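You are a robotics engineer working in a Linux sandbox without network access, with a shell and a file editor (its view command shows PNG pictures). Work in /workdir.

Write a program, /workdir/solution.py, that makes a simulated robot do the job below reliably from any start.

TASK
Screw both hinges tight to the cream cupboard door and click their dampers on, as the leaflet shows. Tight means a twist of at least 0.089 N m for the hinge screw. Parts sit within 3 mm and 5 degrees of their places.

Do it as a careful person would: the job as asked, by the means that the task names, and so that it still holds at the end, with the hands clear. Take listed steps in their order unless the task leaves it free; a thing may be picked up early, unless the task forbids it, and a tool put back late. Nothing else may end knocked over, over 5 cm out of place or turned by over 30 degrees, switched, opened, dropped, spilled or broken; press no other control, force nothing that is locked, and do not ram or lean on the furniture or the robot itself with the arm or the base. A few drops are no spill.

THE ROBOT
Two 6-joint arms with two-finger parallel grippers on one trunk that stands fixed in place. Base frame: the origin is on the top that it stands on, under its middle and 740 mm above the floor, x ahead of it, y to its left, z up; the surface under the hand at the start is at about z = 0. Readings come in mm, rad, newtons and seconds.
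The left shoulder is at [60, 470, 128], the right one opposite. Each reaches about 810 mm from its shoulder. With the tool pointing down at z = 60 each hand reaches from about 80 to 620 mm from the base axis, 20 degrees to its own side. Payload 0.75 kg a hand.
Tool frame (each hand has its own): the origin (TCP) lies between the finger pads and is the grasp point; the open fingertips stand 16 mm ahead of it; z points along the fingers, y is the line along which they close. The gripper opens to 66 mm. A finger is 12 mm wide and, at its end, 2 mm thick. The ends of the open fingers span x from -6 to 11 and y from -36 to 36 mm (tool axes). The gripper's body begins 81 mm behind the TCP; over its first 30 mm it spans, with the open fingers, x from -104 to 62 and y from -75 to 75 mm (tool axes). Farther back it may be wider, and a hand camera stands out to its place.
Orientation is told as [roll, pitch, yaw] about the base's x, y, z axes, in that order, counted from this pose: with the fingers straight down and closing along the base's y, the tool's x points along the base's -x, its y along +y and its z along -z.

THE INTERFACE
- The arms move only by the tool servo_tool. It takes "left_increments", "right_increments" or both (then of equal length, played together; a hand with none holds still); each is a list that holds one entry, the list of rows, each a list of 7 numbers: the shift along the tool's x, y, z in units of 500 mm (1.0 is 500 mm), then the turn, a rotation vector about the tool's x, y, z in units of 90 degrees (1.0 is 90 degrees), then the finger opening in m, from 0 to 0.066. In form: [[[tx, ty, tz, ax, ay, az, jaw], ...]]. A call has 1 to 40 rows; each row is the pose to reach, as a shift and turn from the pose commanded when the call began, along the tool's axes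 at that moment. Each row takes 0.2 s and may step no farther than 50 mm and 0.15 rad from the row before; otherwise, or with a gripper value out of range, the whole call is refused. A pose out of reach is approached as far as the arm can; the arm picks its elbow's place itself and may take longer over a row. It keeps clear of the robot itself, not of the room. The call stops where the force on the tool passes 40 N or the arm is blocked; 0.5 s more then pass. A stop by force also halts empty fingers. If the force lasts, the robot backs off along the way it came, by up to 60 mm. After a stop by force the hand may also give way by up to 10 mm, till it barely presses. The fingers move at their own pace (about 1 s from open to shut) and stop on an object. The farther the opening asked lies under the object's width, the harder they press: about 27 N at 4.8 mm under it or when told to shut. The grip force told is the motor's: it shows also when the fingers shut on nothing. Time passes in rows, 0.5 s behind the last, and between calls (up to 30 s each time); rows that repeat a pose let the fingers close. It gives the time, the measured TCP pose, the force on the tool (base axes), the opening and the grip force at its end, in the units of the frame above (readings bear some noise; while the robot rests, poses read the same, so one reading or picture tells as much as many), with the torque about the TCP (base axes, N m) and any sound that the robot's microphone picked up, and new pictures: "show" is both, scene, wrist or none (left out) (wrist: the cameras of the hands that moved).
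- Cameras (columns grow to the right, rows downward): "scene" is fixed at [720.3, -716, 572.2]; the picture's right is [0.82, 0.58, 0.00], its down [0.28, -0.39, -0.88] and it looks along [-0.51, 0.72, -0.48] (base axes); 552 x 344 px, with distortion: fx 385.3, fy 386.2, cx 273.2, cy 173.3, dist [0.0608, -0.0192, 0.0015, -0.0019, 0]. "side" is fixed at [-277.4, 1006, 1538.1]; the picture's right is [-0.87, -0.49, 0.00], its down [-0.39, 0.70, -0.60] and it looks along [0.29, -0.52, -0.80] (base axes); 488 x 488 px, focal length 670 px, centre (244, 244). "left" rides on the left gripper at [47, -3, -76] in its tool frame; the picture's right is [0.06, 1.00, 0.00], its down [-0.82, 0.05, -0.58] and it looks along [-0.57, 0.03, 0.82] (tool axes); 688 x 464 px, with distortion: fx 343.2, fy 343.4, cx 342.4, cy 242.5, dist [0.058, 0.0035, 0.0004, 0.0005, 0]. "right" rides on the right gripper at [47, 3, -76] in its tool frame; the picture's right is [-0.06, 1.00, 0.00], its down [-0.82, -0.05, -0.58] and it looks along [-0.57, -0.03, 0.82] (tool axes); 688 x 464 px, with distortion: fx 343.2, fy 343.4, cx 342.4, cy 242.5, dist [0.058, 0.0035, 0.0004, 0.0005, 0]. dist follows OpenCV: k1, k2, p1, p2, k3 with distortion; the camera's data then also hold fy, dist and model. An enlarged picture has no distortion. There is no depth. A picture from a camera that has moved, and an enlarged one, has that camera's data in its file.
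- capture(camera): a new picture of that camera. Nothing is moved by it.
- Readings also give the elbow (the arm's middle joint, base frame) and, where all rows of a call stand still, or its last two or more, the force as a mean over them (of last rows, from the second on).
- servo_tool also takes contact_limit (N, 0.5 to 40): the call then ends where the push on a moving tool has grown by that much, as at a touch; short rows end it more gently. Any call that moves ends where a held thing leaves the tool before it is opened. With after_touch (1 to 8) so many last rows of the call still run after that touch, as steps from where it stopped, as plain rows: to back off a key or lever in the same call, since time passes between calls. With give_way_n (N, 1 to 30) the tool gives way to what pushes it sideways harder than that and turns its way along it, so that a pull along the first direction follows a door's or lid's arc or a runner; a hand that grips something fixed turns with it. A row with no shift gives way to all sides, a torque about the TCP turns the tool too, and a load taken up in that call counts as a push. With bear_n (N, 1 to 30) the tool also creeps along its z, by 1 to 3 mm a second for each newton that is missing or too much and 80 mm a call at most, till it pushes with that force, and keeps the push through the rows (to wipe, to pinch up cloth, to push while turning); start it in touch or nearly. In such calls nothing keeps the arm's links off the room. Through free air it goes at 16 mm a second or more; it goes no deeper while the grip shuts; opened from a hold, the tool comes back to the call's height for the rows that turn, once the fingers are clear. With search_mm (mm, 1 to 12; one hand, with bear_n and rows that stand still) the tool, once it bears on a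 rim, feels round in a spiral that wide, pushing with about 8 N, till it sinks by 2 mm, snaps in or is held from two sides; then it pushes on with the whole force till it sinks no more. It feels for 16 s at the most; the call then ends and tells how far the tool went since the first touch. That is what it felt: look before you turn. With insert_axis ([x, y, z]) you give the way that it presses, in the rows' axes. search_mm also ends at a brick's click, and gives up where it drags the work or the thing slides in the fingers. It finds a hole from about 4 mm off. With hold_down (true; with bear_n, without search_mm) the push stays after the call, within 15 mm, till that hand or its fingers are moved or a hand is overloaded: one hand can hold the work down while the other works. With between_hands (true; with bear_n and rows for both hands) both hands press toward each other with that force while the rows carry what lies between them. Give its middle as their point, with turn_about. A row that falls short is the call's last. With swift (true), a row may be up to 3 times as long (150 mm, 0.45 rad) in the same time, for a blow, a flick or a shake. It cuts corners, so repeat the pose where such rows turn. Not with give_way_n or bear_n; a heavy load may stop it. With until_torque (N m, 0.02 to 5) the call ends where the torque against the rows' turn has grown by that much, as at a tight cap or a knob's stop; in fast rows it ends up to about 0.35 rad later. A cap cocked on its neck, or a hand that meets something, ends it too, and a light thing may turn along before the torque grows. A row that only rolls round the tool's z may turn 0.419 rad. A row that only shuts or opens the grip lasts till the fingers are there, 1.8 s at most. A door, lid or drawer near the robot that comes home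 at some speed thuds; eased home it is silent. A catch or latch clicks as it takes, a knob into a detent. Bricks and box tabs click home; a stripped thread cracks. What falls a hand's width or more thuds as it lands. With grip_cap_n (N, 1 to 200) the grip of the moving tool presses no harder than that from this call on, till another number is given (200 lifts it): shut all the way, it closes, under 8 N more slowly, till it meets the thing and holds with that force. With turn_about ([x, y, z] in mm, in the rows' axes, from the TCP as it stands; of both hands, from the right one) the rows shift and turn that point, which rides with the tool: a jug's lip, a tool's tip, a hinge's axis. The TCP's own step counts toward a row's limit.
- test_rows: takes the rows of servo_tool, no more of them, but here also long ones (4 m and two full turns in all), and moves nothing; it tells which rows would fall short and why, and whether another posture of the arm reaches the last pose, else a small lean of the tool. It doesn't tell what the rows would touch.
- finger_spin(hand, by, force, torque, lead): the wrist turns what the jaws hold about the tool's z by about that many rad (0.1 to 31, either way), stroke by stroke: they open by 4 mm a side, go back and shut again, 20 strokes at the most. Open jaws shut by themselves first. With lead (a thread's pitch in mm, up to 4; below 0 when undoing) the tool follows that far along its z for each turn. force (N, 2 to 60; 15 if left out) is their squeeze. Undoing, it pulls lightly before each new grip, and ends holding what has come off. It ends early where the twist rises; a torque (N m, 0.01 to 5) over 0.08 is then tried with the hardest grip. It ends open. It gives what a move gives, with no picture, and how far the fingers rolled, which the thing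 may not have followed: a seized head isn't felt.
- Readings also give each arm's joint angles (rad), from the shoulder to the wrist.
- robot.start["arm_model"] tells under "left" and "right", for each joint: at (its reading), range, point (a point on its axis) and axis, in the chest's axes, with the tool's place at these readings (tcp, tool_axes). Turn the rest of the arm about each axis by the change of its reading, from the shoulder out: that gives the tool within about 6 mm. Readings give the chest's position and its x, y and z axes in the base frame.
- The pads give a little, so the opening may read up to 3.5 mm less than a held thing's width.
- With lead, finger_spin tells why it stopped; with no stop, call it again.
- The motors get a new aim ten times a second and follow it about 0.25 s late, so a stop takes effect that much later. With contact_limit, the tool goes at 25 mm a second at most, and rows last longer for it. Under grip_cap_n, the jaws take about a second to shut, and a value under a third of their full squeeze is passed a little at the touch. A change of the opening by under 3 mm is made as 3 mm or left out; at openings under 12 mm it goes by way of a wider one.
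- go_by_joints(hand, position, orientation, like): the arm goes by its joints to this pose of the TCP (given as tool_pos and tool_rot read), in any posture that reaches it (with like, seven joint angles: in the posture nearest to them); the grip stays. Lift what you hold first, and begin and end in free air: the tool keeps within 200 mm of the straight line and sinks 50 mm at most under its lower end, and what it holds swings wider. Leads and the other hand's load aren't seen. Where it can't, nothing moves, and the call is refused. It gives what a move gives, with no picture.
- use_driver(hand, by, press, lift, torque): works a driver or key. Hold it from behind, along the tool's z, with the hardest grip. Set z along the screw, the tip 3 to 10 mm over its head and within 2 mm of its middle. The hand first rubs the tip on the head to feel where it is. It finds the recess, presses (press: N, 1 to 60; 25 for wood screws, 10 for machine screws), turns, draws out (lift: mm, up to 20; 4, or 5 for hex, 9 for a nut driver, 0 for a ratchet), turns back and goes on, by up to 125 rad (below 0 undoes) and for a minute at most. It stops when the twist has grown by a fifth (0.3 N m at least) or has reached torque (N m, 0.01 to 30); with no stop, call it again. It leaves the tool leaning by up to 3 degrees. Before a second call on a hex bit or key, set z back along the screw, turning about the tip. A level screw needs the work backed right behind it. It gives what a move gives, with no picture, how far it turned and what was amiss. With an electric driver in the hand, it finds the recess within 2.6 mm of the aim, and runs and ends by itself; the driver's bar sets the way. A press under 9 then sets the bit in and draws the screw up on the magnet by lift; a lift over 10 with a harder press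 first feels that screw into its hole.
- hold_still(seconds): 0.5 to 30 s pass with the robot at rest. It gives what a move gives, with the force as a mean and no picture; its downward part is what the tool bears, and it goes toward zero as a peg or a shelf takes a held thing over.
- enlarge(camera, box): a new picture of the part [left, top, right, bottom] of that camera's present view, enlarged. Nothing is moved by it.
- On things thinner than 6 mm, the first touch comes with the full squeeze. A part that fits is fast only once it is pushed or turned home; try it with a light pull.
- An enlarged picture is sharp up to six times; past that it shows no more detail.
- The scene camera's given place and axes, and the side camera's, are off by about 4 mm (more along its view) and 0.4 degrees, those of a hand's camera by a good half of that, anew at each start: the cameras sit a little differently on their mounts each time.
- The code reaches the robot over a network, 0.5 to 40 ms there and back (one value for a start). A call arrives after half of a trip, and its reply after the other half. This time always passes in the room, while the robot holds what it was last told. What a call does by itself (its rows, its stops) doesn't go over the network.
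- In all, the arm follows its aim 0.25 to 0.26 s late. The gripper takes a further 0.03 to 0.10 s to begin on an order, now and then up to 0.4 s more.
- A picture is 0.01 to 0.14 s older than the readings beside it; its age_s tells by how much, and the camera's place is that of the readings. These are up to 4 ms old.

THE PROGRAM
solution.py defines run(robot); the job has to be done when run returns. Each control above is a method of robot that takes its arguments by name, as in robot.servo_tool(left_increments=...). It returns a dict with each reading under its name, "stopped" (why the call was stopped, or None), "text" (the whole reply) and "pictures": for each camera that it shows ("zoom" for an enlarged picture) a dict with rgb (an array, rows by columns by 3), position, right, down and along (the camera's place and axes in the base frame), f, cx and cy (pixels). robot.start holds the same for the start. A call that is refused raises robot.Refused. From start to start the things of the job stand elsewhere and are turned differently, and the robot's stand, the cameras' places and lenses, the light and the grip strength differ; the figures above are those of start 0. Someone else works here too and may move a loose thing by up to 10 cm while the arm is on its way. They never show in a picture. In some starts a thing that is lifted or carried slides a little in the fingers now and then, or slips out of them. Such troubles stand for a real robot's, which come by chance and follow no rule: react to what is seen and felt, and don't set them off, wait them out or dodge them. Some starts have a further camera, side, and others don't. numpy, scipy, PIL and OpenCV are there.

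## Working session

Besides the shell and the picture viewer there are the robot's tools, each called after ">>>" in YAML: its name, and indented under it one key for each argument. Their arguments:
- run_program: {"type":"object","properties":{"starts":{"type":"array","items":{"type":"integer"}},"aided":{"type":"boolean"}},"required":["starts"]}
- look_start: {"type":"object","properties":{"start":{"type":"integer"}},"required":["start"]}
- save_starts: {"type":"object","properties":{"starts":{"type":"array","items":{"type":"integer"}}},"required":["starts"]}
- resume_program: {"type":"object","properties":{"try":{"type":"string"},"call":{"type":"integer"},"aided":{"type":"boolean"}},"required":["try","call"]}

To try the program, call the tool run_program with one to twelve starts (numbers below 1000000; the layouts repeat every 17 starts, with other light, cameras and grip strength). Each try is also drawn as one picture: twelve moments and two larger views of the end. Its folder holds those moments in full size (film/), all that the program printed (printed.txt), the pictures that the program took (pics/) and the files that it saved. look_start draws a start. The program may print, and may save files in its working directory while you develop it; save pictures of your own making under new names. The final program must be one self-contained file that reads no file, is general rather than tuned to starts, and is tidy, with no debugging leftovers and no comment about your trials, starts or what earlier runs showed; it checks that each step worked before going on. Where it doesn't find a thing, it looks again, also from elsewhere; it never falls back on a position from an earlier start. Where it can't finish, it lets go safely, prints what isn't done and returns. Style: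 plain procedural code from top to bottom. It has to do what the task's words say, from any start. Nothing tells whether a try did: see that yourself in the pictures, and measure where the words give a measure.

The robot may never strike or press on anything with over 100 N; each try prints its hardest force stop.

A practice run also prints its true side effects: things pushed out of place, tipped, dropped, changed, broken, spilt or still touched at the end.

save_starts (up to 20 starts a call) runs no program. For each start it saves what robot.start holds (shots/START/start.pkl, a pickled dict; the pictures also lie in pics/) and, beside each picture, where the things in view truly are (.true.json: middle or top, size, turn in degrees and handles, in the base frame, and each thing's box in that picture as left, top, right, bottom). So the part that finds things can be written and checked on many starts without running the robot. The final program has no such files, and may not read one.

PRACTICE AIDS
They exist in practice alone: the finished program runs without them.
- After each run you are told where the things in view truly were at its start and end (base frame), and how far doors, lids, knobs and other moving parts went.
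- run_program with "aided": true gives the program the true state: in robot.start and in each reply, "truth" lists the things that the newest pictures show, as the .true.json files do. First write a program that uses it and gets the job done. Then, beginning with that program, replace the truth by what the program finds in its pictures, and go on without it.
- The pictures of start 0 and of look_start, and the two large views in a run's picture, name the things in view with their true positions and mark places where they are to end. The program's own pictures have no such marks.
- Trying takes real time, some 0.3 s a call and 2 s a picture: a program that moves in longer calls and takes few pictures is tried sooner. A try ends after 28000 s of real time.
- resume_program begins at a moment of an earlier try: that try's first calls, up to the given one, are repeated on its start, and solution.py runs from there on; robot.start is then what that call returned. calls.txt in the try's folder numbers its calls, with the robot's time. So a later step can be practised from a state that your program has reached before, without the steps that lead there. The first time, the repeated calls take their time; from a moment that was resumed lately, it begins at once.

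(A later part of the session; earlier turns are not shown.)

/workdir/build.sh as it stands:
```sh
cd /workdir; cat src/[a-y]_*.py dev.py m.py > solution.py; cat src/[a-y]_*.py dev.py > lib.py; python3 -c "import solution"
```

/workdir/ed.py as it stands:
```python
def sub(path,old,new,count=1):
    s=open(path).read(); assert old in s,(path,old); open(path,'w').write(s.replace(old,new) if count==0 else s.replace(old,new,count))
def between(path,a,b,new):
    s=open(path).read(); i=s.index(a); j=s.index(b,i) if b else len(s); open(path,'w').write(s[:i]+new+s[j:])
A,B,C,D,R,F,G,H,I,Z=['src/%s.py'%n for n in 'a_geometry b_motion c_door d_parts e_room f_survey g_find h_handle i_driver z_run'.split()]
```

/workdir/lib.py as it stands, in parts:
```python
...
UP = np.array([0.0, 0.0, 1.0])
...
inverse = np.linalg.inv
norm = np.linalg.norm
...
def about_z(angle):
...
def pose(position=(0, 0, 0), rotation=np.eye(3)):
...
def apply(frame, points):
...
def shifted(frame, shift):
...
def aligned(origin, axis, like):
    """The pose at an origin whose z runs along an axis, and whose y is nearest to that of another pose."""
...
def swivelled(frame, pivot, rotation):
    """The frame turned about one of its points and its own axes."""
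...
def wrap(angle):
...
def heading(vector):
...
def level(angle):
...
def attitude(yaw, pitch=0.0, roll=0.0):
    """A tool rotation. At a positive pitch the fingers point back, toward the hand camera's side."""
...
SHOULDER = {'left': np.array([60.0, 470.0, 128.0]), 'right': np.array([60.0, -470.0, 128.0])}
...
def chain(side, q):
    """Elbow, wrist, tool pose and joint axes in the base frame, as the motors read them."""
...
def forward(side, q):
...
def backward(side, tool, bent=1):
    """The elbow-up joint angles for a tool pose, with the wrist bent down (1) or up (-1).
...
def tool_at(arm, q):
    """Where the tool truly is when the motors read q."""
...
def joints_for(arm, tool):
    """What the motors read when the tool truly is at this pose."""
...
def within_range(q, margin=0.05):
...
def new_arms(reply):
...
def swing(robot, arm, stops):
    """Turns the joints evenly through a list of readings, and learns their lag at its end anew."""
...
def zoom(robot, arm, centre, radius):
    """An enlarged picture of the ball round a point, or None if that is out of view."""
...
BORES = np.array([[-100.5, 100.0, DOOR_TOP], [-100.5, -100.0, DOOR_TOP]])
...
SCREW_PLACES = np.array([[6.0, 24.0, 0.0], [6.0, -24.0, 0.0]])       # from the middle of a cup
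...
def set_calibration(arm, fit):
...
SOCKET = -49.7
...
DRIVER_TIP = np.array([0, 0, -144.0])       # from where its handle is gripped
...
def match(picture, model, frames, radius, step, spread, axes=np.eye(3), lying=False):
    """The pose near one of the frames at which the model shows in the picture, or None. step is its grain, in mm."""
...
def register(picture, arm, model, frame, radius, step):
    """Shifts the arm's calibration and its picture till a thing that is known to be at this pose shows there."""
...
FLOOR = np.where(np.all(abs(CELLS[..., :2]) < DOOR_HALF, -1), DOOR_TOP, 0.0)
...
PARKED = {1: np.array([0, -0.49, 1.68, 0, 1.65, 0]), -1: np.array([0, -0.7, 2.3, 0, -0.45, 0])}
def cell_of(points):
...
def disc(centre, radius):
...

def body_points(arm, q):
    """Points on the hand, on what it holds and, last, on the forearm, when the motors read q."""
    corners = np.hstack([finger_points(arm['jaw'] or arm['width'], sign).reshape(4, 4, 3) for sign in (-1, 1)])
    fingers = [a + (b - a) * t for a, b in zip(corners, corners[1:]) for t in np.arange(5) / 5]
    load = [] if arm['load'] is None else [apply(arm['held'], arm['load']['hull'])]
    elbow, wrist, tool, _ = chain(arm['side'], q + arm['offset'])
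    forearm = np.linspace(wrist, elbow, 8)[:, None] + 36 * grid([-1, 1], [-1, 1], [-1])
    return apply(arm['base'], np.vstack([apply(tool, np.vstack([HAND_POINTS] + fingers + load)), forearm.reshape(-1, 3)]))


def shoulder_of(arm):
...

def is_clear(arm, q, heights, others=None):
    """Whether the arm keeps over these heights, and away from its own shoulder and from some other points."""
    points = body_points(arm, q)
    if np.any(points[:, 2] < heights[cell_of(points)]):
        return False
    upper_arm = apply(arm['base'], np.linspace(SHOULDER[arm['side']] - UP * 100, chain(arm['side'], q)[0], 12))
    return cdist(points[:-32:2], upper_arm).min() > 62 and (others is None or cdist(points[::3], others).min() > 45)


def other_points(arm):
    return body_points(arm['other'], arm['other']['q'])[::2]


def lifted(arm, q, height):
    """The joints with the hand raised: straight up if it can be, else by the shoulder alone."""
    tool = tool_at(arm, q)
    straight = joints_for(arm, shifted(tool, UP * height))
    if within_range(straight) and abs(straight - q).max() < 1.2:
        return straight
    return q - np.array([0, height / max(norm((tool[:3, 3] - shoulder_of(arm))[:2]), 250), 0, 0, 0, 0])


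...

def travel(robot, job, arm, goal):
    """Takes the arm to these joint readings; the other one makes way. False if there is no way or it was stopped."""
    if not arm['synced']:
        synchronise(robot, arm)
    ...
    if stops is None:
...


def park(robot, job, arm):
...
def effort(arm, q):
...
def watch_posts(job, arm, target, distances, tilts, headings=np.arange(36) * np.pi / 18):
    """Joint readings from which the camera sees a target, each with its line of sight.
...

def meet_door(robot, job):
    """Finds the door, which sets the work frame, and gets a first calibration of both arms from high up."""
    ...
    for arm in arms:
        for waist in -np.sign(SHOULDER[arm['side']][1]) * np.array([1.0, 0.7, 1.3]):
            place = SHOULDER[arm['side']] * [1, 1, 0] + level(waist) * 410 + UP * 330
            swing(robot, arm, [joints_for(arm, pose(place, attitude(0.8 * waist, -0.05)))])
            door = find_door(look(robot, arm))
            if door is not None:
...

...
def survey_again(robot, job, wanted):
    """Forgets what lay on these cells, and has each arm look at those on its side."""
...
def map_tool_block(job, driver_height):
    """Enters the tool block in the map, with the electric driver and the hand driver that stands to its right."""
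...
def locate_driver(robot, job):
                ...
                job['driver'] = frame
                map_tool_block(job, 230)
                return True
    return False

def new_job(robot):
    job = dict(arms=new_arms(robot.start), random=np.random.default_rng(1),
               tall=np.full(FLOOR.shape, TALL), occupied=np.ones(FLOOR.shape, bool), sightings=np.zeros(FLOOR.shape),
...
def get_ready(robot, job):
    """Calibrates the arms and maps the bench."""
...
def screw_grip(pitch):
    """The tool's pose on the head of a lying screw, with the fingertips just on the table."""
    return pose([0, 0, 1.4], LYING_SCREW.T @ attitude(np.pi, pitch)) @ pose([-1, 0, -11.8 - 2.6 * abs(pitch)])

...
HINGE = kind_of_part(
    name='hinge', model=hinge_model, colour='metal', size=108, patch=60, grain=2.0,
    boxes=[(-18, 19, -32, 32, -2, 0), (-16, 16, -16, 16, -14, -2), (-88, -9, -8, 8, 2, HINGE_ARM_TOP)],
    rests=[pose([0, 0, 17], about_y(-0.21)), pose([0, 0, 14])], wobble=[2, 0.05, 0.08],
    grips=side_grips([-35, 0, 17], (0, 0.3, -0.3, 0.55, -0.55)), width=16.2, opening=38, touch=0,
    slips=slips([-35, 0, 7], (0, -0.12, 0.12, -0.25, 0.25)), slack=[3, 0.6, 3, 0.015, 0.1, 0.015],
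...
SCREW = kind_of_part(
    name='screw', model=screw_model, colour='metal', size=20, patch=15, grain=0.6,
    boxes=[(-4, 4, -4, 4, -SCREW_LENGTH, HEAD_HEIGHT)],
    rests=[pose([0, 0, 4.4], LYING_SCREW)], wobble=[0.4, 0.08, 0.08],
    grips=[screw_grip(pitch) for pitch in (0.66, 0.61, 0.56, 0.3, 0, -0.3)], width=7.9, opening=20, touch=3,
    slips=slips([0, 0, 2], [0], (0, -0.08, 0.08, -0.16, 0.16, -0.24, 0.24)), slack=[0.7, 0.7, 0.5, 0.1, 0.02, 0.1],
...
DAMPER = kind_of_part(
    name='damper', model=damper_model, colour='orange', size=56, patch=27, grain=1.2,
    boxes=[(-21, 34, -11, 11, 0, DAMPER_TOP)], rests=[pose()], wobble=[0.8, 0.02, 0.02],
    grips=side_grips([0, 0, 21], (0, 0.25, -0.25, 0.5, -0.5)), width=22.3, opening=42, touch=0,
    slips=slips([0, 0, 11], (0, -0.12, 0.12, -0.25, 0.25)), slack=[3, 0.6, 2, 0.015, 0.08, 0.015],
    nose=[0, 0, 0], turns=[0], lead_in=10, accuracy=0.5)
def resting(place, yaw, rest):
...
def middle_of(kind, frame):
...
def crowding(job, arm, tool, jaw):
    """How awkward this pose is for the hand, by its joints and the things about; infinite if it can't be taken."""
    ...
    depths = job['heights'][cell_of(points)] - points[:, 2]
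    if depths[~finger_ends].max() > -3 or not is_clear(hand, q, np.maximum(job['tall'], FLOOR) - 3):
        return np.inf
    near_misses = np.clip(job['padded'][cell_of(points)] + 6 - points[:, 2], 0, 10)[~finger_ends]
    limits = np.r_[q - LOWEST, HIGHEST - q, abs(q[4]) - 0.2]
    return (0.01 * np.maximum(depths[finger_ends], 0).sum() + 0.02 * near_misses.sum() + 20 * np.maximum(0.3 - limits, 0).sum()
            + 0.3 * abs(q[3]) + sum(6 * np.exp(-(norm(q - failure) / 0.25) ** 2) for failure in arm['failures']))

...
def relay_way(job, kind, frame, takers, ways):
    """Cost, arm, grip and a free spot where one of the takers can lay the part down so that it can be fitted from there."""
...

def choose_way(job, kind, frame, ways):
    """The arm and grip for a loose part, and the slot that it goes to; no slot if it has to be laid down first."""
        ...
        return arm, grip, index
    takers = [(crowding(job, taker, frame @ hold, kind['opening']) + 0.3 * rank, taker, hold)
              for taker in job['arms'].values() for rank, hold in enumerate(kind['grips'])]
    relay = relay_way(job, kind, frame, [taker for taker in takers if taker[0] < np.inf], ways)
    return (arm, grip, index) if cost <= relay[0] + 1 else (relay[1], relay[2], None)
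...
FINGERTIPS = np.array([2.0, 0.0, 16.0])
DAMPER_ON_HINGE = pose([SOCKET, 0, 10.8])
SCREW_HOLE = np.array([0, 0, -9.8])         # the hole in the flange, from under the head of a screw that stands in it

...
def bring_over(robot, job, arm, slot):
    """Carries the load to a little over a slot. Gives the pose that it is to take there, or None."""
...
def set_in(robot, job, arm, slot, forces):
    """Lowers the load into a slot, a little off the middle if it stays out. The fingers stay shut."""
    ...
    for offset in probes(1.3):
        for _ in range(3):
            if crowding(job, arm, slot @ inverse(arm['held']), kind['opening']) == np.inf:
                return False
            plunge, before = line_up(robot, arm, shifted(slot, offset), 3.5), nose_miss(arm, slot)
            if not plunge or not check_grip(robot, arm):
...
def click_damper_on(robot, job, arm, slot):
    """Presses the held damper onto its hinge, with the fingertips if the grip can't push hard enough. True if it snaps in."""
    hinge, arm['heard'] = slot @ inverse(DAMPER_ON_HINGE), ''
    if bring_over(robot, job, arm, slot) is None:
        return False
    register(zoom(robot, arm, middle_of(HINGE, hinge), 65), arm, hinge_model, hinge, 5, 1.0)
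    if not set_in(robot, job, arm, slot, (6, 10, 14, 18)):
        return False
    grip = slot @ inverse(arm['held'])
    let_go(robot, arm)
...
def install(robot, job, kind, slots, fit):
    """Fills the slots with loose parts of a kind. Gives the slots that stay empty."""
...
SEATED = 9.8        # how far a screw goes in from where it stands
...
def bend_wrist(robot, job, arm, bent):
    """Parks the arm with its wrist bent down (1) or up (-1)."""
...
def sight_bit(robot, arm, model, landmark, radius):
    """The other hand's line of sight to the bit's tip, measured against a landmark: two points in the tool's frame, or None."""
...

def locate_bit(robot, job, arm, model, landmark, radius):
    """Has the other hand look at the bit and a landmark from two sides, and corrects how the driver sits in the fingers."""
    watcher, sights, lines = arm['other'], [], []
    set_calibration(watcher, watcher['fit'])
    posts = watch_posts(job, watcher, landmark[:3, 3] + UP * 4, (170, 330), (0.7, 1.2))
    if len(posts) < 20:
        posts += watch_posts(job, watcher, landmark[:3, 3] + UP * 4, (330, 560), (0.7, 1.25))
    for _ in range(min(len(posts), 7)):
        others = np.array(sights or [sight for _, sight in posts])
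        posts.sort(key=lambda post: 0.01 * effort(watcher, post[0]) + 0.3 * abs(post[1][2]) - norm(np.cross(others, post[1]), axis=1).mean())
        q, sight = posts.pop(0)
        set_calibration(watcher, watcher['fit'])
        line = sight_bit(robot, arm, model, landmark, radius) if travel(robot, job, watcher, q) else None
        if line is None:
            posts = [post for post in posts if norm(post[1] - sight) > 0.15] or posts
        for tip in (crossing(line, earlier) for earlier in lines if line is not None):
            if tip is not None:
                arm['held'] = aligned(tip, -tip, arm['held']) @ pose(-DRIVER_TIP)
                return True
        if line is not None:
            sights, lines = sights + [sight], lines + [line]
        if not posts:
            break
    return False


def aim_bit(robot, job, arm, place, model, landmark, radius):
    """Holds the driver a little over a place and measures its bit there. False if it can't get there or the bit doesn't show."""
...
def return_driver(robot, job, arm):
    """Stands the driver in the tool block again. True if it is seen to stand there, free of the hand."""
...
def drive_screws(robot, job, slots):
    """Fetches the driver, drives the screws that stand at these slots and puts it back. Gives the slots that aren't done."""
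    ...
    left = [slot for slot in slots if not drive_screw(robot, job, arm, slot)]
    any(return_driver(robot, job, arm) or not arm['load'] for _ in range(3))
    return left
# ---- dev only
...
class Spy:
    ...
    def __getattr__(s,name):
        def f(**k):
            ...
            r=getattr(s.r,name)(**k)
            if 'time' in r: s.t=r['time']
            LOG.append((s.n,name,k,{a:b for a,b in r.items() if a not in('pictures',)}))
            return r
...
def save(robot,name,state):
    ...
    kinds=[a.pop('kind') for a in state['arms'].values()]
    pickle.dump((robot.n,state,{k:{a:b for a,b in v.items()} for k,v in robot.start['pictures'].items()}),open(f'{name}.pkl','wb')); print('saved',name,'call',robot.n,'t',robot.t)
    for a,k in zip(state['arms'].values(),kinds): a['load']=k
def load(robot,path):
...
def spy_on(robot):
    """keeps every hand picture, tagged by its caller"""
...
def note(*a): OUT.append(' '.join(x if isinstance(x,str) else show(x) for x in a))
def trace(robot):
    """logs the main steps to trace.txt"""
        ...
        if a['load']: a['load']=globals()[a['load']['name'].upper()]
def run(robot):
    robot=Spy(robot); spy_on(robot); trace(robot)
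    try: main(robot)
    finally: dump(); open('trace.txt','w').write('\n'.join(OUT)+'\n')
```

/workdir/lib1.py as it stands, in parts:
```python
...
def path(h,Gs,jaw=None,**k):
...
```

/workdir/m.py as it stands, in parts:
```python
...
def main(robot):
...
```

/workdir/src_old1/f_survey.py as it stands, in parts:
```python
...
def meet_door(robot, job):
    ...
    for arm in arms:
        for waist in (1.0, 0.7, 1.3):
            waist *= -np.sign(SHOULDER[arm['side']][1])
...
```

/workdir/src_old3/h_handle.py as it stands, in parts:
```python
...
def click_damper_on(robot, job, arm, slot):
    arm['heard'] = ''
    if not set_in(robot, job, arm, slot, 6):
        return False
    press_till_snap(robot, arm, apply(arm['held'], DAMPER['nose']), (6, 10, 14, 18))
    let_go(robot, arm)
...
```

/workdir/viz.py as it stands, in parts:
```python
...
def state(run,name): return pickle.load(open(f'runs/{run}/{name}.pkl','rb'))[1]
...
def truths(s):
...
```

```bash
cd /workdir && cat > t.py <<'E'
from viz import *
for s in [0,1,2,105,4,5,6,7,8,9,10,11,12,13,14,15,16]:
    T,d=truths(s); o=[]
    for t in T:
        if t['name'] in('hinge screw','cup hinge','hinge damper'):
            for side in SHOULDER:
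                v=(np.array(t['centre'])-SHOULDER[side])[:2]
                if norm(v)<215:
                    k=[k for k in t if 'turn' in k or 'yaw' in k][0]
                    o.append('%s %s r=%.0f az=%.0f rel=%.0f z=%.0f'%(t['name'][-6:],side[0],norm(v),np.degrees(heading(v)),np.degrees(wrap(np.radians(t[k])-heading(v))),t['centre'][2]))
    print(s,len([t for t in T if t['name']=='hinge screw']),' | '.join(o))
print(T[0])
E
python3 t.py; grep -v -E 'best_fit|hover|register|find_load' runs/044_start0/trace.txt | cut -c1-230 | grep -n -E 'STOP|FAILED|hint|choose|pick |relay' | sed -n 1,60p
```

```text
0 3  hinge l r=170 az=-65 rel=-82 z=11 |  screw r r=165 az=45 rel=-145 z=3
1 4  screw r r=211 az=51 rel=-73 z=3
2 2  screw r r=144 az=27 rel=156 z=3
105 3 
4 1 
5 2  screw r r=144 az=19 rel=-123 z=3 |  screw r r=214 az=11 rel=-65 z=3
6 4 
7 3 
8 2  hinge l r=211 az=-4 rel=-150 z=11
9 2 
10 1 
11 3 
12 0 
13 4  screw r r=130 az=56 rel=117 z=3
14 4  hinge l r=201 az=-16 rel=123 z=11
15 0 
16 4 
{'name': 'cup hinge', 'centre': [238.0, 321.0, 15.0], 'size': [64.0, 108.0, 30.0], 'yaw': 79.0, 'tilt': 0, 'foot_top_z': [0.0, 30.0], 'box': [528, -8, 597, 63], 'p': array([-192.,  341.,   15.])}
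3:119-119 hint hinge [-279.  198.    0.]
4:121-121 choose_way l 0
5:125   play in pick nose [-278.14  205.03    3.29] tips [-298.11  236.35   11.67] F (0.20 -0.20 4.30) 
6:123-129 pick l hinge True [-278.71  207.56   17.24] w 16.60
13:155-155 hint hinge [-93. 381.   0.]
14:157-157 choose_way l 0
15:161   play in pick nose [-102.29  379.64    2.99] tips [-65.14 376.77  10.87] F (0.30 0.30 4.60) 
16:159-165 pick l hinge True [-99.76 379.62  16.91] w 16.20
24:193-193 hint screw [-171.  -42.    0.]
25:195-195 choose_way r 0
26:199-199 choose_way l 0
27:206   play in pick nose [-169.38  -27.12    4.31] tips [-171.29  -42.59    4.51] F (5.00 -12.10 10.80) 
28:202-210 pick l screw True [-171.71  -42.29    5.  ] w 8.00
34:228-228 hint screw [-306. -204.    0.]
35:233-233 choose_way r 0
36:238   play in pick nose [-312.73 -199.44    1.93] tips [-297.51 -202.82    2.19] F (3.50 1.70 9.90) 
37:235-242 pick r screw True [-298.87 -203.3     5.01] w 8.00
55:343-343 hint screw [-300. -321.    0.]
56:346-346 choose_way r 0
57:351-351 relay_way 3.39 r <[-261.  -285.     4.4] z[-0.36  0.92  0.16]>
58:351-351 choose_way r None
59:355   play in pick nose [-293.34 -304.52    1.78] tips [-300.17 -319.17    1.26] F (0.00 1.00 6.80) 
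60:353-359 pick r screw True [-301.09 -318.41    4.8 ] w 8.00
61:359-359 relay_way 1.25 r <[-318.  -267.     4.4] z[-0.98 -0.12  0.16]>
63:366-366 choose_way r 0
64:370   play in pick nose [-302.92 -266.66    1.45] tips [-318.22 -268.85    1.91] F (-3.00 -0.50 9.80) 
65:368-374 pick r screw True [-317.9  -269.13    4.51] w 8.00
81:447-447 hint screw [-258. -429.    0.]
82:450-450 choose_way r 0
83:450-451 play STOP r None (right hand out of reach, approached as far as the arm can) [-252.17 -435.43   64.31] 65.60
84:450-451 travel FAILED r [ 1.37 -0.26  2.6  -0.42  1.2  -0.68] None
85:454-454 choose_way r 0
86:454-455 play STOP r None (right hand out of reach, approached as far as the arm can) [-255.28 -425.12   74.46] 65.60
87:454-455 travel FAILED r [ 1.28 -0.37  2.63 -0.37  1.12 -0.8 ] None
88:458-458 relay_way 2.61 r <[-309.  -366.     4.4] z[ 0.76 -0.63  0.16]>
89:458-458 choose_way r None
90:458-459 play STOP r None (right hand out of reach, approached as far as the arm can) [-252.78 -436.21   77.8 ] 65.60
91:458-459 travel FAILED r [ 0.72 -0.48  2.63  0.13  1.02 -1.64] None
92:460-461 play STOP r None (right hand out of reach, approached as far as the arm can) [-252.55 -436.98   77.73] 65.60
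93:459-461 travel FAILED r [ 1.06 -0.38  2.5  -0.26  1.51 -0.27] None
94:465-465 choose_way r 0
95:466-467 play STOP r None (right hand out of reach, approached as far as the arm can) [-252.3  -425.51   62.97] 65.60
96:466-467 travel FAILED r [ 1.4  -0.17  2.55 -0.43  1.27 -0.68] None
97:470-470 relay_way 3.32 r <[-186.  -462.     4.4] z[ 0.69 -0.71  0.16]>
98:470-470 choose_way r None
99:470-471 play STOP r None (right hand out of reach, approached as far as the arm can) [-257.46 -425.27   46.22] 65.60
100:470-471 travel FAILED r [ 0.31 -0.41  2.63  0.49  1.1  -2.24] None
101:474-474 relay_way 2.36 r <[-222.  -468.     4.4] z[0.97 0.21 0.16]>
102:474-474 choose_way r None
103:474-475 play STOP r None (right hand out of reach, approached as far as the arm can) [-255.9  -427.74   67.46] 65.60
104:474-475 travel FAILED r [ 1.09 -0.42  2.62 -0.21  1.08 -1.1 ] None
105:478-478 relay_way 6.11 r <[-267.  -390.     4.4] z[ 0.95 -0.27  0.16]>
106:478-478 choose_way r None
107:478-479 play STOP r None (right hand out of reach, approached as far as the arm can) [-257.09 -433.85   59.3 ] 65.60
108:478-479 travel FAILED r [ 0.63 -0.49  2.64  0.22  1.   -1.75] None
109:482-482 relay_way 5.39 r <[-258.  -372.     4.4] z[-0.98 -0.15  0.16]>
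110:482-482 choose_way r None
111:484-485 play STOP r None (right hand out of reach, approached as far as the arm can) [-260.42 -427.6    29.34] 20.00
112:484-489 pick r screw False [-257.09 -430.14    4.43] w 66.00
113:492-492 relay_way 3.04 r <[-213.  -471.     4.4] z[ 0.78 -0.61  0.16]>
```

```bash
cd /workdir && cat > t.py <<'E'
from viz import *
good,bad=pickle.load(open('gb.pkl','rb'))
S=SHOULDER['right']*[1,1,0]
G=np.array([forward('right',s[0]) for s in good]); Bd=np.array([forward('right',s[0]) for s in bad])
gj=np.array([s[1] for s in good]); bj=np.array([s[1] for s in bad])
def base(P,p): return np.hypot(np.maximum(norm(P[...,:2],axis=-1)-p[0],0),np.maximum(P[...,2]-p[1],0))
def basebox(P,p): return norm(np.maximum(np.stack([abs(P[...,0]-p[3])-p[0],abs(P[...,1])-p[2],P[...,2]-p[1]],-1),0),axis=-1)
rng=np.random.default_rng(0)
for bname,bf,b0 in (('cyl',base,[30,50]),('box',basebox,[30,50,30,0])):
  nb=len(b0)
  for K in (1,2,3,4):
    def m(X,J,p):
        c=p[nb:].reshape(K,4); C=np.vstack([c,c*[1,-1,1,1]])
        P=np.einsum('nij,kj->nki',X[:,:3,:3],C[:,:3])+X[:,None,:3,3]-S
        return (bf(P,p)-C[:,3]).min(1)
    best=None
    for _ in range(12):
        p0=np.r_[b0,np.c_[rng.uniform(-70,50,K),rng.uniform(0,60,K),rng.uniform(-120,10,K),rng.uniform(80,110,K)].ravel()]
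        f=least_squares(lambda p:np.r_[m(Bd,bj,p)+2,np.minimum(m(G,gj,p),0)],p0,loss='soft_l1',max_nfev=60)
        if best is None or f.cost<best.cost: best=f
    x=best.x; print(bname,K,'cost %.0f'%best.cost,x[:nb],x[nb:].reshape(K,4).round().tolist(),'\n    bad',np.percentile(m(Bd,bj,x),[0,5,25,50,75,95,100]),'good',np.percentile(m(G,gj,x),[0,1,5,25]))
E
python3 t.py
```

```text
cyl 1 cost 1354 [57.34 66.36] [[-0.0, 30.0, -48.0, 89.0]] 
    bad [-15.49  -9.86  -4.72   1.03   7.28  21.65  48.49] good [-15.95 -10.45  -3.68   4.83]
cyl 2 cost 982 [80.44 75.22] [[-2.0, 32.0, -64.0, 67.0], [5.0, 31.0, -10.0, 44.0]] 
    bad [-19.26  -8.72  -4.13   0.09   4.15  15.68  45.8 ] good [-14.37  -6.55  -3.1    3.32]
cyl 3 cost 876 [86.04 76.68] [[-14.0, 20.0, -114.0, 81.0], [5.0, 32.0, -7.0, 38.0], [-0.0, 34.0, -53.0, 56.0]] 
    bad [-19.84  -7.75  -4.08  -0.18   3.89  11.11  45.61] good [-14.96  -7.19  -2.83   3.21]
cyl 4 cost 814 [84.64 75.58] [[23.0, 55.0, -47.0, 32.0], [-12.0, 15.0, -106.0, 83.0], [4.0, 31.0, -7.0, 40.0], [-23.0, 54.0, -36.0, 28.0]] 
    bad [-19.54  -8.99  -3.3   -0.63   2.87  10.69  42.88] good [-14.67  -6.69  -3.72   3.37]
box 1 cost 1257 [ 328.17   57.21   23.53 -297.69] [[1.0, 35.0, -53.0, 112.0]] 
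    bad [-16.7   -8.88  -4.21  -0.15   6.9   20.88  48.53] good [-14.42  -7.92  -3.66   3.91]
box 2 cost 950 [43.97 55.18 29.08 -9.36] [[-3.0, 31.0, -76.0, 115.0], [6.0, 39.0, -18.0, 87.0]] 
    bad [-22.92  -8.73  -4.09  -0.47   3.34  14.61  39.1 ] good [-17.96  -8.94  -3.8    2.84]
box 3 cost 867 [ 40.35  46.31  22.5  -11.91] [[15.0, 33.0, 15.0, 75.0], [-7.0, 22.0, -93.0, 136.0], [4.0, 41.0, -40.0, 106.0]] 
    bad [-27.17  -8.01  -3.34  -0.52   4.15  11.39  34.02] good [-22.56  -9.24  -2.96   2.9 ]
box 4 cost 846 [38.19 52.88 25.31 -6.42] [[55.0, 18.0, -87.0, 76.0], [-39.0, -0.0, -97.0, 116.0], [-2.0, 35.0, -68.0, 114.0], [6.0, 38.0, -20.0, 93.0]] 
    bad [-23.5   -9.14  -3.59  -0.27   3.18  10.26  25.84] good [-18.53  -7.41  -3.51   2.69]
```

```bash
cd /workdir && cat > t.py <<'E'
from ed import *
between(R,'def is_clear(','def other_points','''def elbow_room(arm, q, points, others):
    """By how much the hand keeps off its arm's foot and upper arm, and these points of the arm off some others."""
    elbow, _, tool, _ = chain(arm['side'], q)
    foot = SHOULDER[arm['side']] * [1, 1, 0]
    balls = apply(tool, HAND_BALLS[:, :3]) - foot
    off_foot = np.hypot(np.maximum(norm(balls[:, :2], axis=1) - 80, 0), np.maximum(balls[:, 2] - 75, 0)) - HAND_BALLS[:, 3]
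    upper_arm = apply(arm['base'], np.linspace(SHOULDER[arm['side']], elbow, 9))
    return np.array([off_foot.min() - 14, cdist(points[:-32:2], upper_arm).min() - 62, cdist(points[::3], others).min() - 45])


def is_clear(arm, q, heights, others, slack=0):
    """Whether the arm keeps over these heights, and has its elbow room but for some slack."""
    points = body_points(arm, q)
    return np.all(points[:, 2] >= heights[cell_of(points)]) and np.all(elbow_room(arm, q, points, others) + slack > 0)


''')
sub(R,'''

def body_points(''','''HAND_BALLS = np.array([[0, 32, -64, 67], [0, -32, -64, 67], [5, 31, -10, 44], [5, -31, -10, 44]])     # centre and radius
TIGHT = np.array([18, 0, 0])        # the slack that a hand may take up to reach a thing


def body_points(''')
between(R,'def lifted(','def travel(','''def lifted(arm, q, height, back=0):
    """The joints with the hand raised and drawn back: along a straight line if it can be, else by the shoulder alone."""
    tool = tool_at(arm, q)
    straight = joints_for(arm, shifted(tool, UP * height - level(q[0]) * back))
    if within_range(straight) and abs(straight - q).max() < 1.2:
        return straight
    return q - np.array([0, height / max(norm((tool[:3, 3] - shoulder_of(arm))[:2]), 250), 0, 0, 0, 0])


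def route(job, arm, goal, heights):
    """The stops of a low way over these heights to the goal's joint readings, or None."""
    others = other_points(arm)

    def open_leg(start, end, ground=heights, slack=0):
        count = int(abs(end - start).max() / 0.04) + 1
        steps = sorted(np.arange(count + 1) / count, key=lambda t: abs(t - 0.5))
        return all(is_clear(arm, start + (end - start) * t, ground, others, slack) for t in steps)

    def ways_up(q):
        """The poses in the clear to which the hand can rise without coming much nearer to anything."""
        slack = np.maximum(-elbow_room(arm, q, body_points(arm, q), others), 0) + [3, 5, 12]
        ground = job['tall'] - 3 if is_clear(arm, q, job['tall'] - 3, others, slack) else FLOOR - 99
        for back in (0, -50, 60, 140):
            ups = [up for up in (lifted(arm, q, height, back) for height in (0, 15, 30, 55, 90, 140, 200, 280))
                   if within_range(up, 0.0) and open_leg(up, up) and open_leg(q, up, ground, slack)]
            if len(ups) > 2:
                break
        return ups

    if not is_clear(arm, goal, FLOOR - 9, others, TIGHT):
        return None
    pairs = sorted(itertools.product(enumerate(ways_up(arm['q'])), enumerate(ways_up(goal))), key=lambda pair: pair[0][0] + pair[1][0])
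    drawn_back = [np.r_[q[0], PARKED[arm['bent']][1:]] for q in (arm['q'], (arm['q'] + goal) / 2, goal)]
    for via in ([], drawn_back[1:2], drawn_back[::2]):
        for (_, up), (_, over) in pairs:
            stops = [up] + via + [over]
            if all(open_leg(a, b) for a, b in zip(stops, stops[1:])):
                stops = [arm['q']] + stops + [goal]
                return [b for a, b in zip(stops, stops[1:]) if abs(b - a).max() > 1e-4]
    return None


''')
sub(R,'''        for back in (0, -50, 60, 140):
            ups = [up for up in (lifted(arm, q, height, back) for height in (0, 15, 30, 55, 90, 140, 200, 280))
                   if within_range(up, 0.0) and open_leg(up, up) and open_leg(q, up, ground, slack)]
            if len(ups) > 2:
                break
        return ups
''','''        ups = []
        for back in (0, -50, 60, 140):
            if len(ups) < 3:
                ups += [up for up in (lifted(arm, q, height, back) for height in (0, 15, 30, 55, 90, 140, 200, 280))
                        if within_range(up, 0.0) and open_leg(up, up) and open_leg(q, up, ground, slack)]
        return ups
''')
sub(H,'''    if depths[~finger_ends].max() > -3 or not is_clear(hand, q, np.maximum(job['tall'], FLOOR) - 3):
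        return np.inf
''','''    room = elbow_room(hand, q, points, shoulder_of(arm['other'])[None])
    if (depths[~finger_ends].max() > -3 or np.any(room + TIGHT < 0)
            or np.any(points[:, 2] < np.maximum(job['tall'], FLOOR)[cell_of(points)] - 3)):
        return np.inf
''')
sub(H,'''            + 0.3 * abs(q[3]) + sum(''','''            + 0.4 * max(4 - room[0], 0) + 0.3 * abs(q[3]) + sum(''')
sub(H,'''    takers = [(crowding(job, taker, frame @ hold, kind['opening']) + 0.3 * rank, taker, hold)
              for taker in job['arms'].values() for rank, hold in enumerate(kind['grips'])]
''','''    holds = [(0.3 * rank + 8 * abs(skew), skewed(frame, hold, skew)) for rank, hold in enumerate(kind['grips']) for skew in (0, 0.55, -0.55)]
    takers = [(crowding(job, taker, frame @ hold, kind['opening']) + cost, taker, hold) for taker in job['arms'].values() for cost, hold in holds]
''')
sub(H,'''    relay = relay_way(job, kind, frame, [taker for taker in takers if taker[0] < np.inf], ways)''',
'''    relay = relay_way(job, kind, frame, sorted((taker for taker in takers if taker[0] < np.inf), key=lambda taker: taker[0])[:8], ways)''')
sub(H,'''def choose_way(''','''def skewed(frame, grip, angle):
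    """A grip on a lying part, turned about the vertical. The fingers turn the part into line as they shut."""
    return inverse(frame) @ swivelled(pose(), apply(frame @ grip, [0, 0, 13]), about_z(angle)) @ frame @ grip


def choose_way(''')
sub(G,'''@ pose([-1, 0, -11.8 - 2.6 * abs(pitch)])''','''@ pose([-1 if pitch >= 0 else -3.3, 0, -11.8 - 2.6 * abs(pitch)])''')
sub(G,"(0.66, 0.61, 0.56, 0.3, 0, -0.3)","(0.66, 0.61, 0.56, 0.3, 0, -0.3, -0.6, -0.8)")
E
python3 t.py; sh build.sh; cat > t.py <<'E'
from viz import *
import time
j=state('044_start0','hinges'); 
for r,az in ((165,45),(144,20),(130,56),(120,30)):
  o=[]
  for rel in range(0,360,30):
    a=j['arms']['right']; P=apply(a['base'],SHOULDER['right']+level(np.radians(az))*r)
    F=resting(P,np.radians(az+rel),SCREW['rests'][0]); 
    jj=dict(j,heights=FLOOR,padded=FLOOR,tall=FLOOR*0)
    c=[(crowding(jj,a,F@skewed(F,h,s),20)+0.3*k+8*abs(s),k,s) for k,h in enumerate(SCREW['grips']) for s in (0,.55,-.55)]
    o.append('%.0f/%d/%.0f'%(min(c)[0],min(c)[1],min(c)[2]*2))
  print(r,az,' '.join(o))
E
python3 t.py;  grep -v -E 'best_fit|register|find_load' runs/044_start5/trace.txt | cut -c1-200 | sed -n '/install hinge/,/install screw/p' | grep -E 'hover|sight|play in|push_screw|start_screw|pick|lay_down' | sed -n 1,110p
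```

```text
165 45 8/5/-1 4/5/0 4/6/0 5/0/1 0/0/0 0/0/0 0/0/0 0/0/0 1/0/0 6/0/-1 2/6/0 3/5/0
144 20 11/6/-1 10/5/0 14/7/0 9/0/1 5/0/1 0/0/0 0/0/0 0/0/0 4/0/-1 11/7/1 8/7/0 6/6/0
130 56 16/6/-1 inf/0/-1 inf/0/-1 inf/0/-1 11/0/1 6/0/0 2/0/0 5/0/0 9/0/-1 17/7/1 15/6/1 12/6/0
120 30 inf/0/-1 inf/0/-1 inf/0/-1 inf/0/-1 inf/0/-1 10/0/1 6/0/0 9/0/0 13/0/-1 inf/0/-1 inf/0/-1 inf/0/-1
186-187 hover r True at [-294.9   -25.03   18.52] miss [-0.26  0.58  1.23]
188   play in pick nose [-297.1   -41.77    1.63] tips [-294.6   -26.39    2.01] F (0.00 2.10 5.10) 
186-192 pick r screw True [-295.12  -28.44    5.67] w 7.80
195-200 hover r True at [-94.08 123.91  24.91] miss [ 0.42 -0.09 -0.19]
200-202 sight_screw r blind None held [ 3.75  0.16 15.09] p50 skew-1 w 7.80 tip [ 0.66 -0.15  4.99] axis [-0.   -0.01  1.  ]
202-205 hover r True at [-94.41 124.17  25.57] miss [0.09 0.17 0.47]
205-207 sight_screw r blind None held [ 3.6   0.15 15.36] p51 skew-1 w 7.80 tip [0.37 0.33 4.75] axis [-0.    0.01  1.  ]
208   play in push_screw_in nose [-93.93 124.14  16.59] tips [-93.8  127.04  33.96] F (-1.30 -2.60 6.90) 
194-209 push_screw_in r True [-94.5 124.   30.6] 
192-214 start_screw r True [-94.5 124.   30.6] 
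219-222 hover r True at [-170.22 -163.38   14.3 ] miss [ 0.62  0.35 -0.41]
223   play in pick nose [-175.5  -180.3     2.37] tips [-169.87 -164.03    0.87] F (-0.30 -0.70 14.30) 
219-227 pick r screw True [-171.61 -165.98    3.93] w 7.80
227-235 lay_down <[-231.  -252.     4.4] z[-0.99  0.05  0.16]>
237-238 hover r True at [-233.54 -252.83   15.93] miss [ 0.24 -0.31 -0.16]
239   play in pick nose [-215.69 -251.67    0.82] tips [-231.09 -251.61    2.23] F (-7.30 -5.10 22.40) 
237-244 pick r screw True [-230.77 -252.5     4.25] w 7.80
248-256 hover r True at [-94.92  76.12  25.58] miss [-0.42  0.12  0.48]
256-258 sight_screw r blind None held [ 2.23  0.05 14.06] p46 skew-3 w 7.80 tip [-0.    1.63  5.17] axis [ 0.02 -0.    1.  ]
258-261 hover r True at [-94.56  76.19  24.78] miss [-0.06  0.19 -0.32]
261-263 sight_screw r blind None held [ 2.1   0.11 14.21] p46 skew-2 w 7.80 tip [-0.3   0.44  4.36] axis [-0.01 -0.    1.  ]
263-267 hover r True at [-94.29  75.78  24.99] miss [ 0.21 -0.22 -0.11]
267-269 sight_screw r blind None held [ 2.04  0.14 14.37] p46 skew-2 w 7.80 tip [ 0.19 -0.2   3.92] axis [-0. -0.  1.]
270   play in push_screw_in nose [-94.14  76.54  16.61] tips [-95.62  78.53  31.98] F (4.20 3.80 5.90) 
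247-271 push_screw_in r True [-94.5  76.   30.6] 
244-276 start_screw r True [-94.5  76.   30.6] 
281-284 hover r True at [-226.44 -399.05   17.2 ] miss [0.49 0.22 0.5 ]
285   play in pick nose [-243.09 -404.13    1.53] tips [-227.79 -398.92    1.93] F (-5.00 -0.10 22.30) 
281-289 pick r screw True [-229.28 -400.      5.27] w 7.60
289-296 lay_down <[-195.  -438.     4.4] z[ 0.72 -0.67  0.16]>
298-299 hover r True at [-193.01 -440.04   16.43] miss [-0.37 -0.1   0.31]
300   play in pick nose [-206.15 -429.31    1.32] tips [-194.45 -439.35    2.58] F (-0.30 0.20 18.70) 
298-304 pick r screw True [-194.92 -437.95    4.31] w 8.10
308-310 hover r True at [-94.18 -76.1   25.88] miss [ 0.32 -0.1   0.78]
310-312 sight_screw r blind None held [ 3.09  0.37 14.12] p47 skew-12 w 8.10 tip [-0.01  0.25  5.71] axis [ 0.03 -0.01  1.  ]
313   play in push_screw_in nose [-94.51 -75.8   16.66] tips [-90.61 -76.78  32.59] F (-2.70 0.60 8.00) 
307-314 push_screw_in r True [-94.5 -76.   30.6] 
304-319 start_screw r True [-94.5 -76.   30.6] 
726-728 hover r True at [-167.59 -408.88   16.31] miss [ 0.61 -0.    0.77]
729   play in pick nose [-151.18 -407.55    3.76] tips [-168.34 -409.27    2.71] F (-5.60 -0.10 25.30) 
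726-733 pick r screw True [-165.83 -408.67    4.7 ] w 7.80
733-742 lay_down <[-204.  -423.     4.4] z[-0.14 -0.98  0.16]>
748-749 hover r False at [-203.64 -424.6    45.51] miss [-0.38  0.22 28.9 ]
748-753 pick r screw False [-203.11 -422.33    5.31] w 65.80
758-760 hover r True at [-202.58 -425.31   17.68] miss [ 0.38 -0.5   1.44]
761   play in pick nose [-202.05 -408.19    2.99] tips [-203.06 -425.31    0.88] F (-3.00 -0.10 16.40) 
758-765 pick r screw True [-202.82 -422.44    5.53] w 7.80
765-773 lay_down <[-261.  -303.     4.4] z[0.1  0.98 0.16]>
775-778 hover r True at [-261.04 -299.82   17.48] miss [ 0.07 -0.48 -0.05]
779   play in pick nose [-262.49 -317.03    1.96] tips [-260.94 -301.64    2.3 ] F (-0.30 2.00 9.90) 
775-783 pick r screw True [-261.4 -302.4    5.9] w 7.80
786-789 hover r True at [ -94.24 -124.28   25.71] miss [ 0.26 -0.28  0.61]
789-791 sight_screw r blind None held [ 3.46 -0.33 15.34] p45 skew10 w 7.80 tip [ 0.58 -0.01  4.05] axis [ 0.04 -0.01  1.  ]
791-795 hover r True at [ -94.88 -124.06   25.96] miss [-0.38 -0.06  0.86]
795-797 sight_screw r blind None held [ 2.63 -0.13 14.7 ] p45 skew10 w 7.80 tip [-0.13  0.3   6.19] axis [ 0. -0.  1.]
798   play in push_screw_in nose [ -94.25 -123.58   16.53] tips [ -91.75 -124.83   32.47] F (-3.10 -0.90 9.10) 
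785-799 push_screw_in r True [ -94.5 -124.    30.6] 
783-804 start_screw r True [ -94.5 -124.    30.6] 
```

```bash
cd /workdir && cat > t.py <<'E'
from ed import *
sub(H,'''    holds = [(0.3 * rank + 8 * abs(skew), skewed(frame, hold, skew)) for rank, hold in enumerate(kind['grips']) for skew in (0, 0.55, -0.55)]
''','''    holds = [(0.3 * rank + 8 * abs(skew), skewed(frame, hold, skew + reverse))
             for rank, hold in enumerate(kind['grips']) for skew in (0, 0.55, -0.55) for reverse in (0, np.pi)]
''')
sub(G,"(0.66, 0.61, 0.56, 0.3, 0, -0.3, -0.6, -0.8)","(0.66, 0.61, 0.56, 0.3, 0)")
sub(G,'''@ pose([-1 if pitch >= 0 else -3.3, 0, -11.8 - 2.6 * abs(pitch)])''','''@ pose([-1, 0, -11.8 - 2.6 * pitch])''')
sub(G,"opening=20, touch=3","opening=20, touch=2.2")
between(I,'def locate_bit(','def aim_bit(','''def locate_bit(robot, job, arm, model, landmark, radius):
    """Has the other hand look at the bit and a landmark from two sides, and corrects how the driver sits in the fingers."""
    watcher, target, sights, lines = arm['other'], landmark[:3, 3] + UP * 4, [], []
    set_calibration(watcher, watcher['fit'])
    posts = watch_posts(job, watcher, target, (170, 330), (0.7, 1.2))
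    if len(posts) < 20:
        posts += watch_posts(job, watcher, target, (330, 560), (0.7, 1.25))
    for _ in range(7):
        if not posts:
            break
        others = np.array(sights or [sight for _, sight in posts])
        q, sight = min(posts, key=lambda post: 0.01 * effort(watcher, post[0]) + 0.3 * abs(post[1][2])
                       - norm(np.cross(others, post[1]), axis=1).mean())
        posts = [post for post in posts if norm(post[1] - sight) > 0.1]
        set_calibration(watcher, watcher['fit'])
        line = sight_bit(robot, arm, model, landmark, radius) if travel(robot, job, watcher, q) else None
        if line is None:
            continue
        for tip in (crossing(line, earlier) for earlier in lines):
            if tip is not None:
                arm['held'] = aligned(tip, -tip, arm['held']) @ pose(-DRIVER_TIP)
                return True
        sights, lines = sights + [sight], lines + [line]
    return False


''')
sub(H,'''    hinge, arm['heard'] = slot @ inverse(DAMPER_ON_HINGE), ''
    if bring_over(robot, job, arm, slot) is None:
        return False
    register(zoom(robot, arm, middle_of(HINGE, hinge), 65), arm, hinge_model, hinge, 5, 1.0)
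    if not set_in(robot, job, arm, slot, (6, 10, 14, 18)):
        return False
''','''    arm['heard'] = ''
    if bring_over(robot, job, arm, slot) is None or not set_in(robot, job, arm, slot, (6, 10, 14, 18)):
        return False
''')
sub(H,"DAMPER_ON_HINGE = pose([SOCKET, 0, 10.8])\n","")
sub(F,'''            place = SHOULDER[arm['side']] * [1, 1, 0] + level(waist) * 410 + UP * 330
            swing(robot, arm, [joints_for(arm, pose(place, attitude(0.8 * waist, -0.05)))])
''','''            swing(robot, arm, [lookout(arm, waist)])
''')
sub(F,"for waist in -np.sign(SHOULDER[arm['side']][1]) * np.array([1.0, 0.7, 1.3]):","for waist in (1.0, 0.7, 1.3):")
sub(F,'def meet_door(','''def lookout(arm, inward):
    """The joints with the hand high over the bench, and the arm turned toward the middle by an angle."""
    shoulder = SHOULDER[arm['side']]
    waist = -np.sign(shoulder[1]) * inward
    return backward(arm['side'], pose(shoulder * [1, 1, 0] + level(waist) * 410 + UP * 330, attitude(0.8 * waist, -0.05)))


def meet_door(''')
E
python3 t.py; cat > src/z_run.py <<'E'


# ---------------------------------------------------------------- the job

HINGE_SLOTS = [pose(bore + UP * 2.8) for bore in BORES[::-1]]
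SCREWS_ON_HINGE = [pose(place + UP * SEATED) for place in SCREW_PLACES]
DAMPER_ON_HINGE = pose([SOCKET, 0, 10.8])


def without(slots, others):
    return [slot for slot in slots if not any(slot is other for other in others)]


def screw_is_in(robot, job, slot):
    """Whether a screw's head shows over the hole of a slot, at any height."""
    arm = min(job['arms'].values(), key=lambda arm: (arm['load'] is not None, norm(shoulder_of(arm) - slot[:3, 3])))
    set_calibration(arm, arm['fit'])
    park(robot, job, arm['other'])
    for q, _ in watch_posts(job, arm, slot[:3, 3], (160, 280), (0.5, 1.0))[:3]:
        frames = [shifted(slot, -UP * depth) for depth in np.arange(0, SEATED, 2)]
        if travel(robot, job, arm, q) and match(zoom(robot, arm, slot[:3, 3], 22), head_model, frames, 3, 0.3, [1, 1, 1, 0.1, 0.1, 0.1]) is not None:
            return True
    return False


def fasten(robot, job, slots):
    """Stands a screw in each slot and drives them all; one that falls out is stood up again. Gives the slots that aren't done."""
    empty = slots
    for _ in range(3):
        empty = install(robot, job, SCREW, empty, start_screw)
        if not without(slots, empty):
            break
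        slots = drive_screws(robot, job, without(slots, empty)) + empty
        if not slots or job['arms']['right']['load']:
            break
        for slot in without(slots, empty):
            if not screw_is_in(robot, job, slot):
                empty = empty + [slot]
                survey_again(robot, job, disc(slot[:3, 3], 130))
    return slots


def assemble(robot, job):
    """Takes the leaflet's steps in their order. Gives a list of what isn't done."""
    if not get_ready(robot, job):
        return ['anything, as the door was not found']
    hinges = without(HINGE_SLOTS, install(robot, job, HINGE, HINGE_SLOTS, fit_hinge))
    loose = fasten(robot, job, [hinge @ place for hinge in hinges for place in SCREWS_ON_HINGE])
    dampers = [hinge @ DAMPER_ON_HINGE for hinge in hinges]
    if not job['arms']['right']['load']:
        dampers = install(robot, job, DAMPER, dampers, click_damper_on)
    missing = len(HINGE_SLOTS) - len(hinges)
    counts = {'hinges to set in': missing, 'screws to tighten': len(loose) + 2 * missing, 'dampers to click on': len(dampers) + missing,
              'drivers to put back': int(job['driver out'])}
    return [f'{count} {what}' for what, count in counts.items() if count]


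def run(robot):
    job = new_job(robot)
    undone = assemble(robot, job)
    left, right = job['arms'].values()
    if park(robot, job, right):
        travel(robot, job, left, lookout(left, 1.0))
    print('Not done: ' + ', '.join(undone) if undone else 'Both hinges are screwed tight and both dampers are on.')
E
cat > t.py <<'E'
from ed import *
sub(F,"job = dict(arms=new_arms(robot.start), random=np.random.default_rng(1),","job = dict(arms=new_arms(robot.start), random=np.random.default_rng(1), home=None,")
sub(Z,"int(job['driver out'])","int(job['home'] is not None)")
sub(I,'''    map_tool_block(job, 230)
    return bend_wrist(robot, job, arm, 1) and standing is not None''','''    map_tool_block(job, 230)
    bend_wrist(robot, job, arm, 1)
    return standing is not None''')
sub(I,'''    any(return_driver(robot, job, arm) or not arm['load'] for _ in range(3))
''','''    for _ in range(3):
        if arm['load'] and return_driver(robot, job, arm):
            job['home'] = None
''')
sub('dev.py','''def run(robot):
    robot=Spy(robot); spy_on(robot); trace(robot)
    try: main(robot)''','''real_run=run
def saving(robot):
    g=globals()
    def after(name,tag):
        f=g[name]
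        def w(ro,job,*a):
            r=f(ro,job,*a); t=tag(*a); note('##',t,str(robot.n))
            if not os.path.exists(t+'.pkl'): save(robot,t,job)
            return r
        g[name]=w
    after('get_ready',lambda:'cal'); after('install',lambda k,*a:k['name']+'s'); after('drive_screws',lambda *a:'driven')
def run(robot):
    robot=Spy(robot); spy_on(robot); trace(robot); saving(robot)
    try: main(robot)''')
sub('dev.py',"print('saved',name,'call',robot.n,'t',robot.t)","print('%s@%d'%(name,robot.n),end=' ')")
sub('dev.py',"            if 'time' in r: s.t=r['time']","            if 'time' in r: s.t=r['time']\n            if s.n>1600: raise RuntimeError('too long')")
E
python3 t.py; cat > head.py <<'E'
SCREW_SLOTS=[h@p for h in HINGE_SLOTS for p in SCREWS_ON_HINGE]
DAMPER_SLOTS=[h@DAMPER_ON_HINGE for h in HINGE_SLOTS]
E
cat head.py > m_full.py; echo "def main(robot): real_run(robot)" >> m_full.py; cp m_full.py m.py
cat > build.sh <<'E'
cd /workdir; cat src/[a-z]_*.py dev.py m.py > solution.py; cat src/[a-z]_*.py dev.py head.py > lib.py; python3 -c "import solution"
E
sh build.sh; python3 -c "
from lib import *
print([s[:3,3] for s in SCREW_SLOTS])"
```

```text
[array([-94.5, -76. ,  30.6]), array([ -94.5, -124. ,   30.6]), array([-94.5, 124. ,  30.6]), array([-94.5,  76. ,  30.6])]
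```

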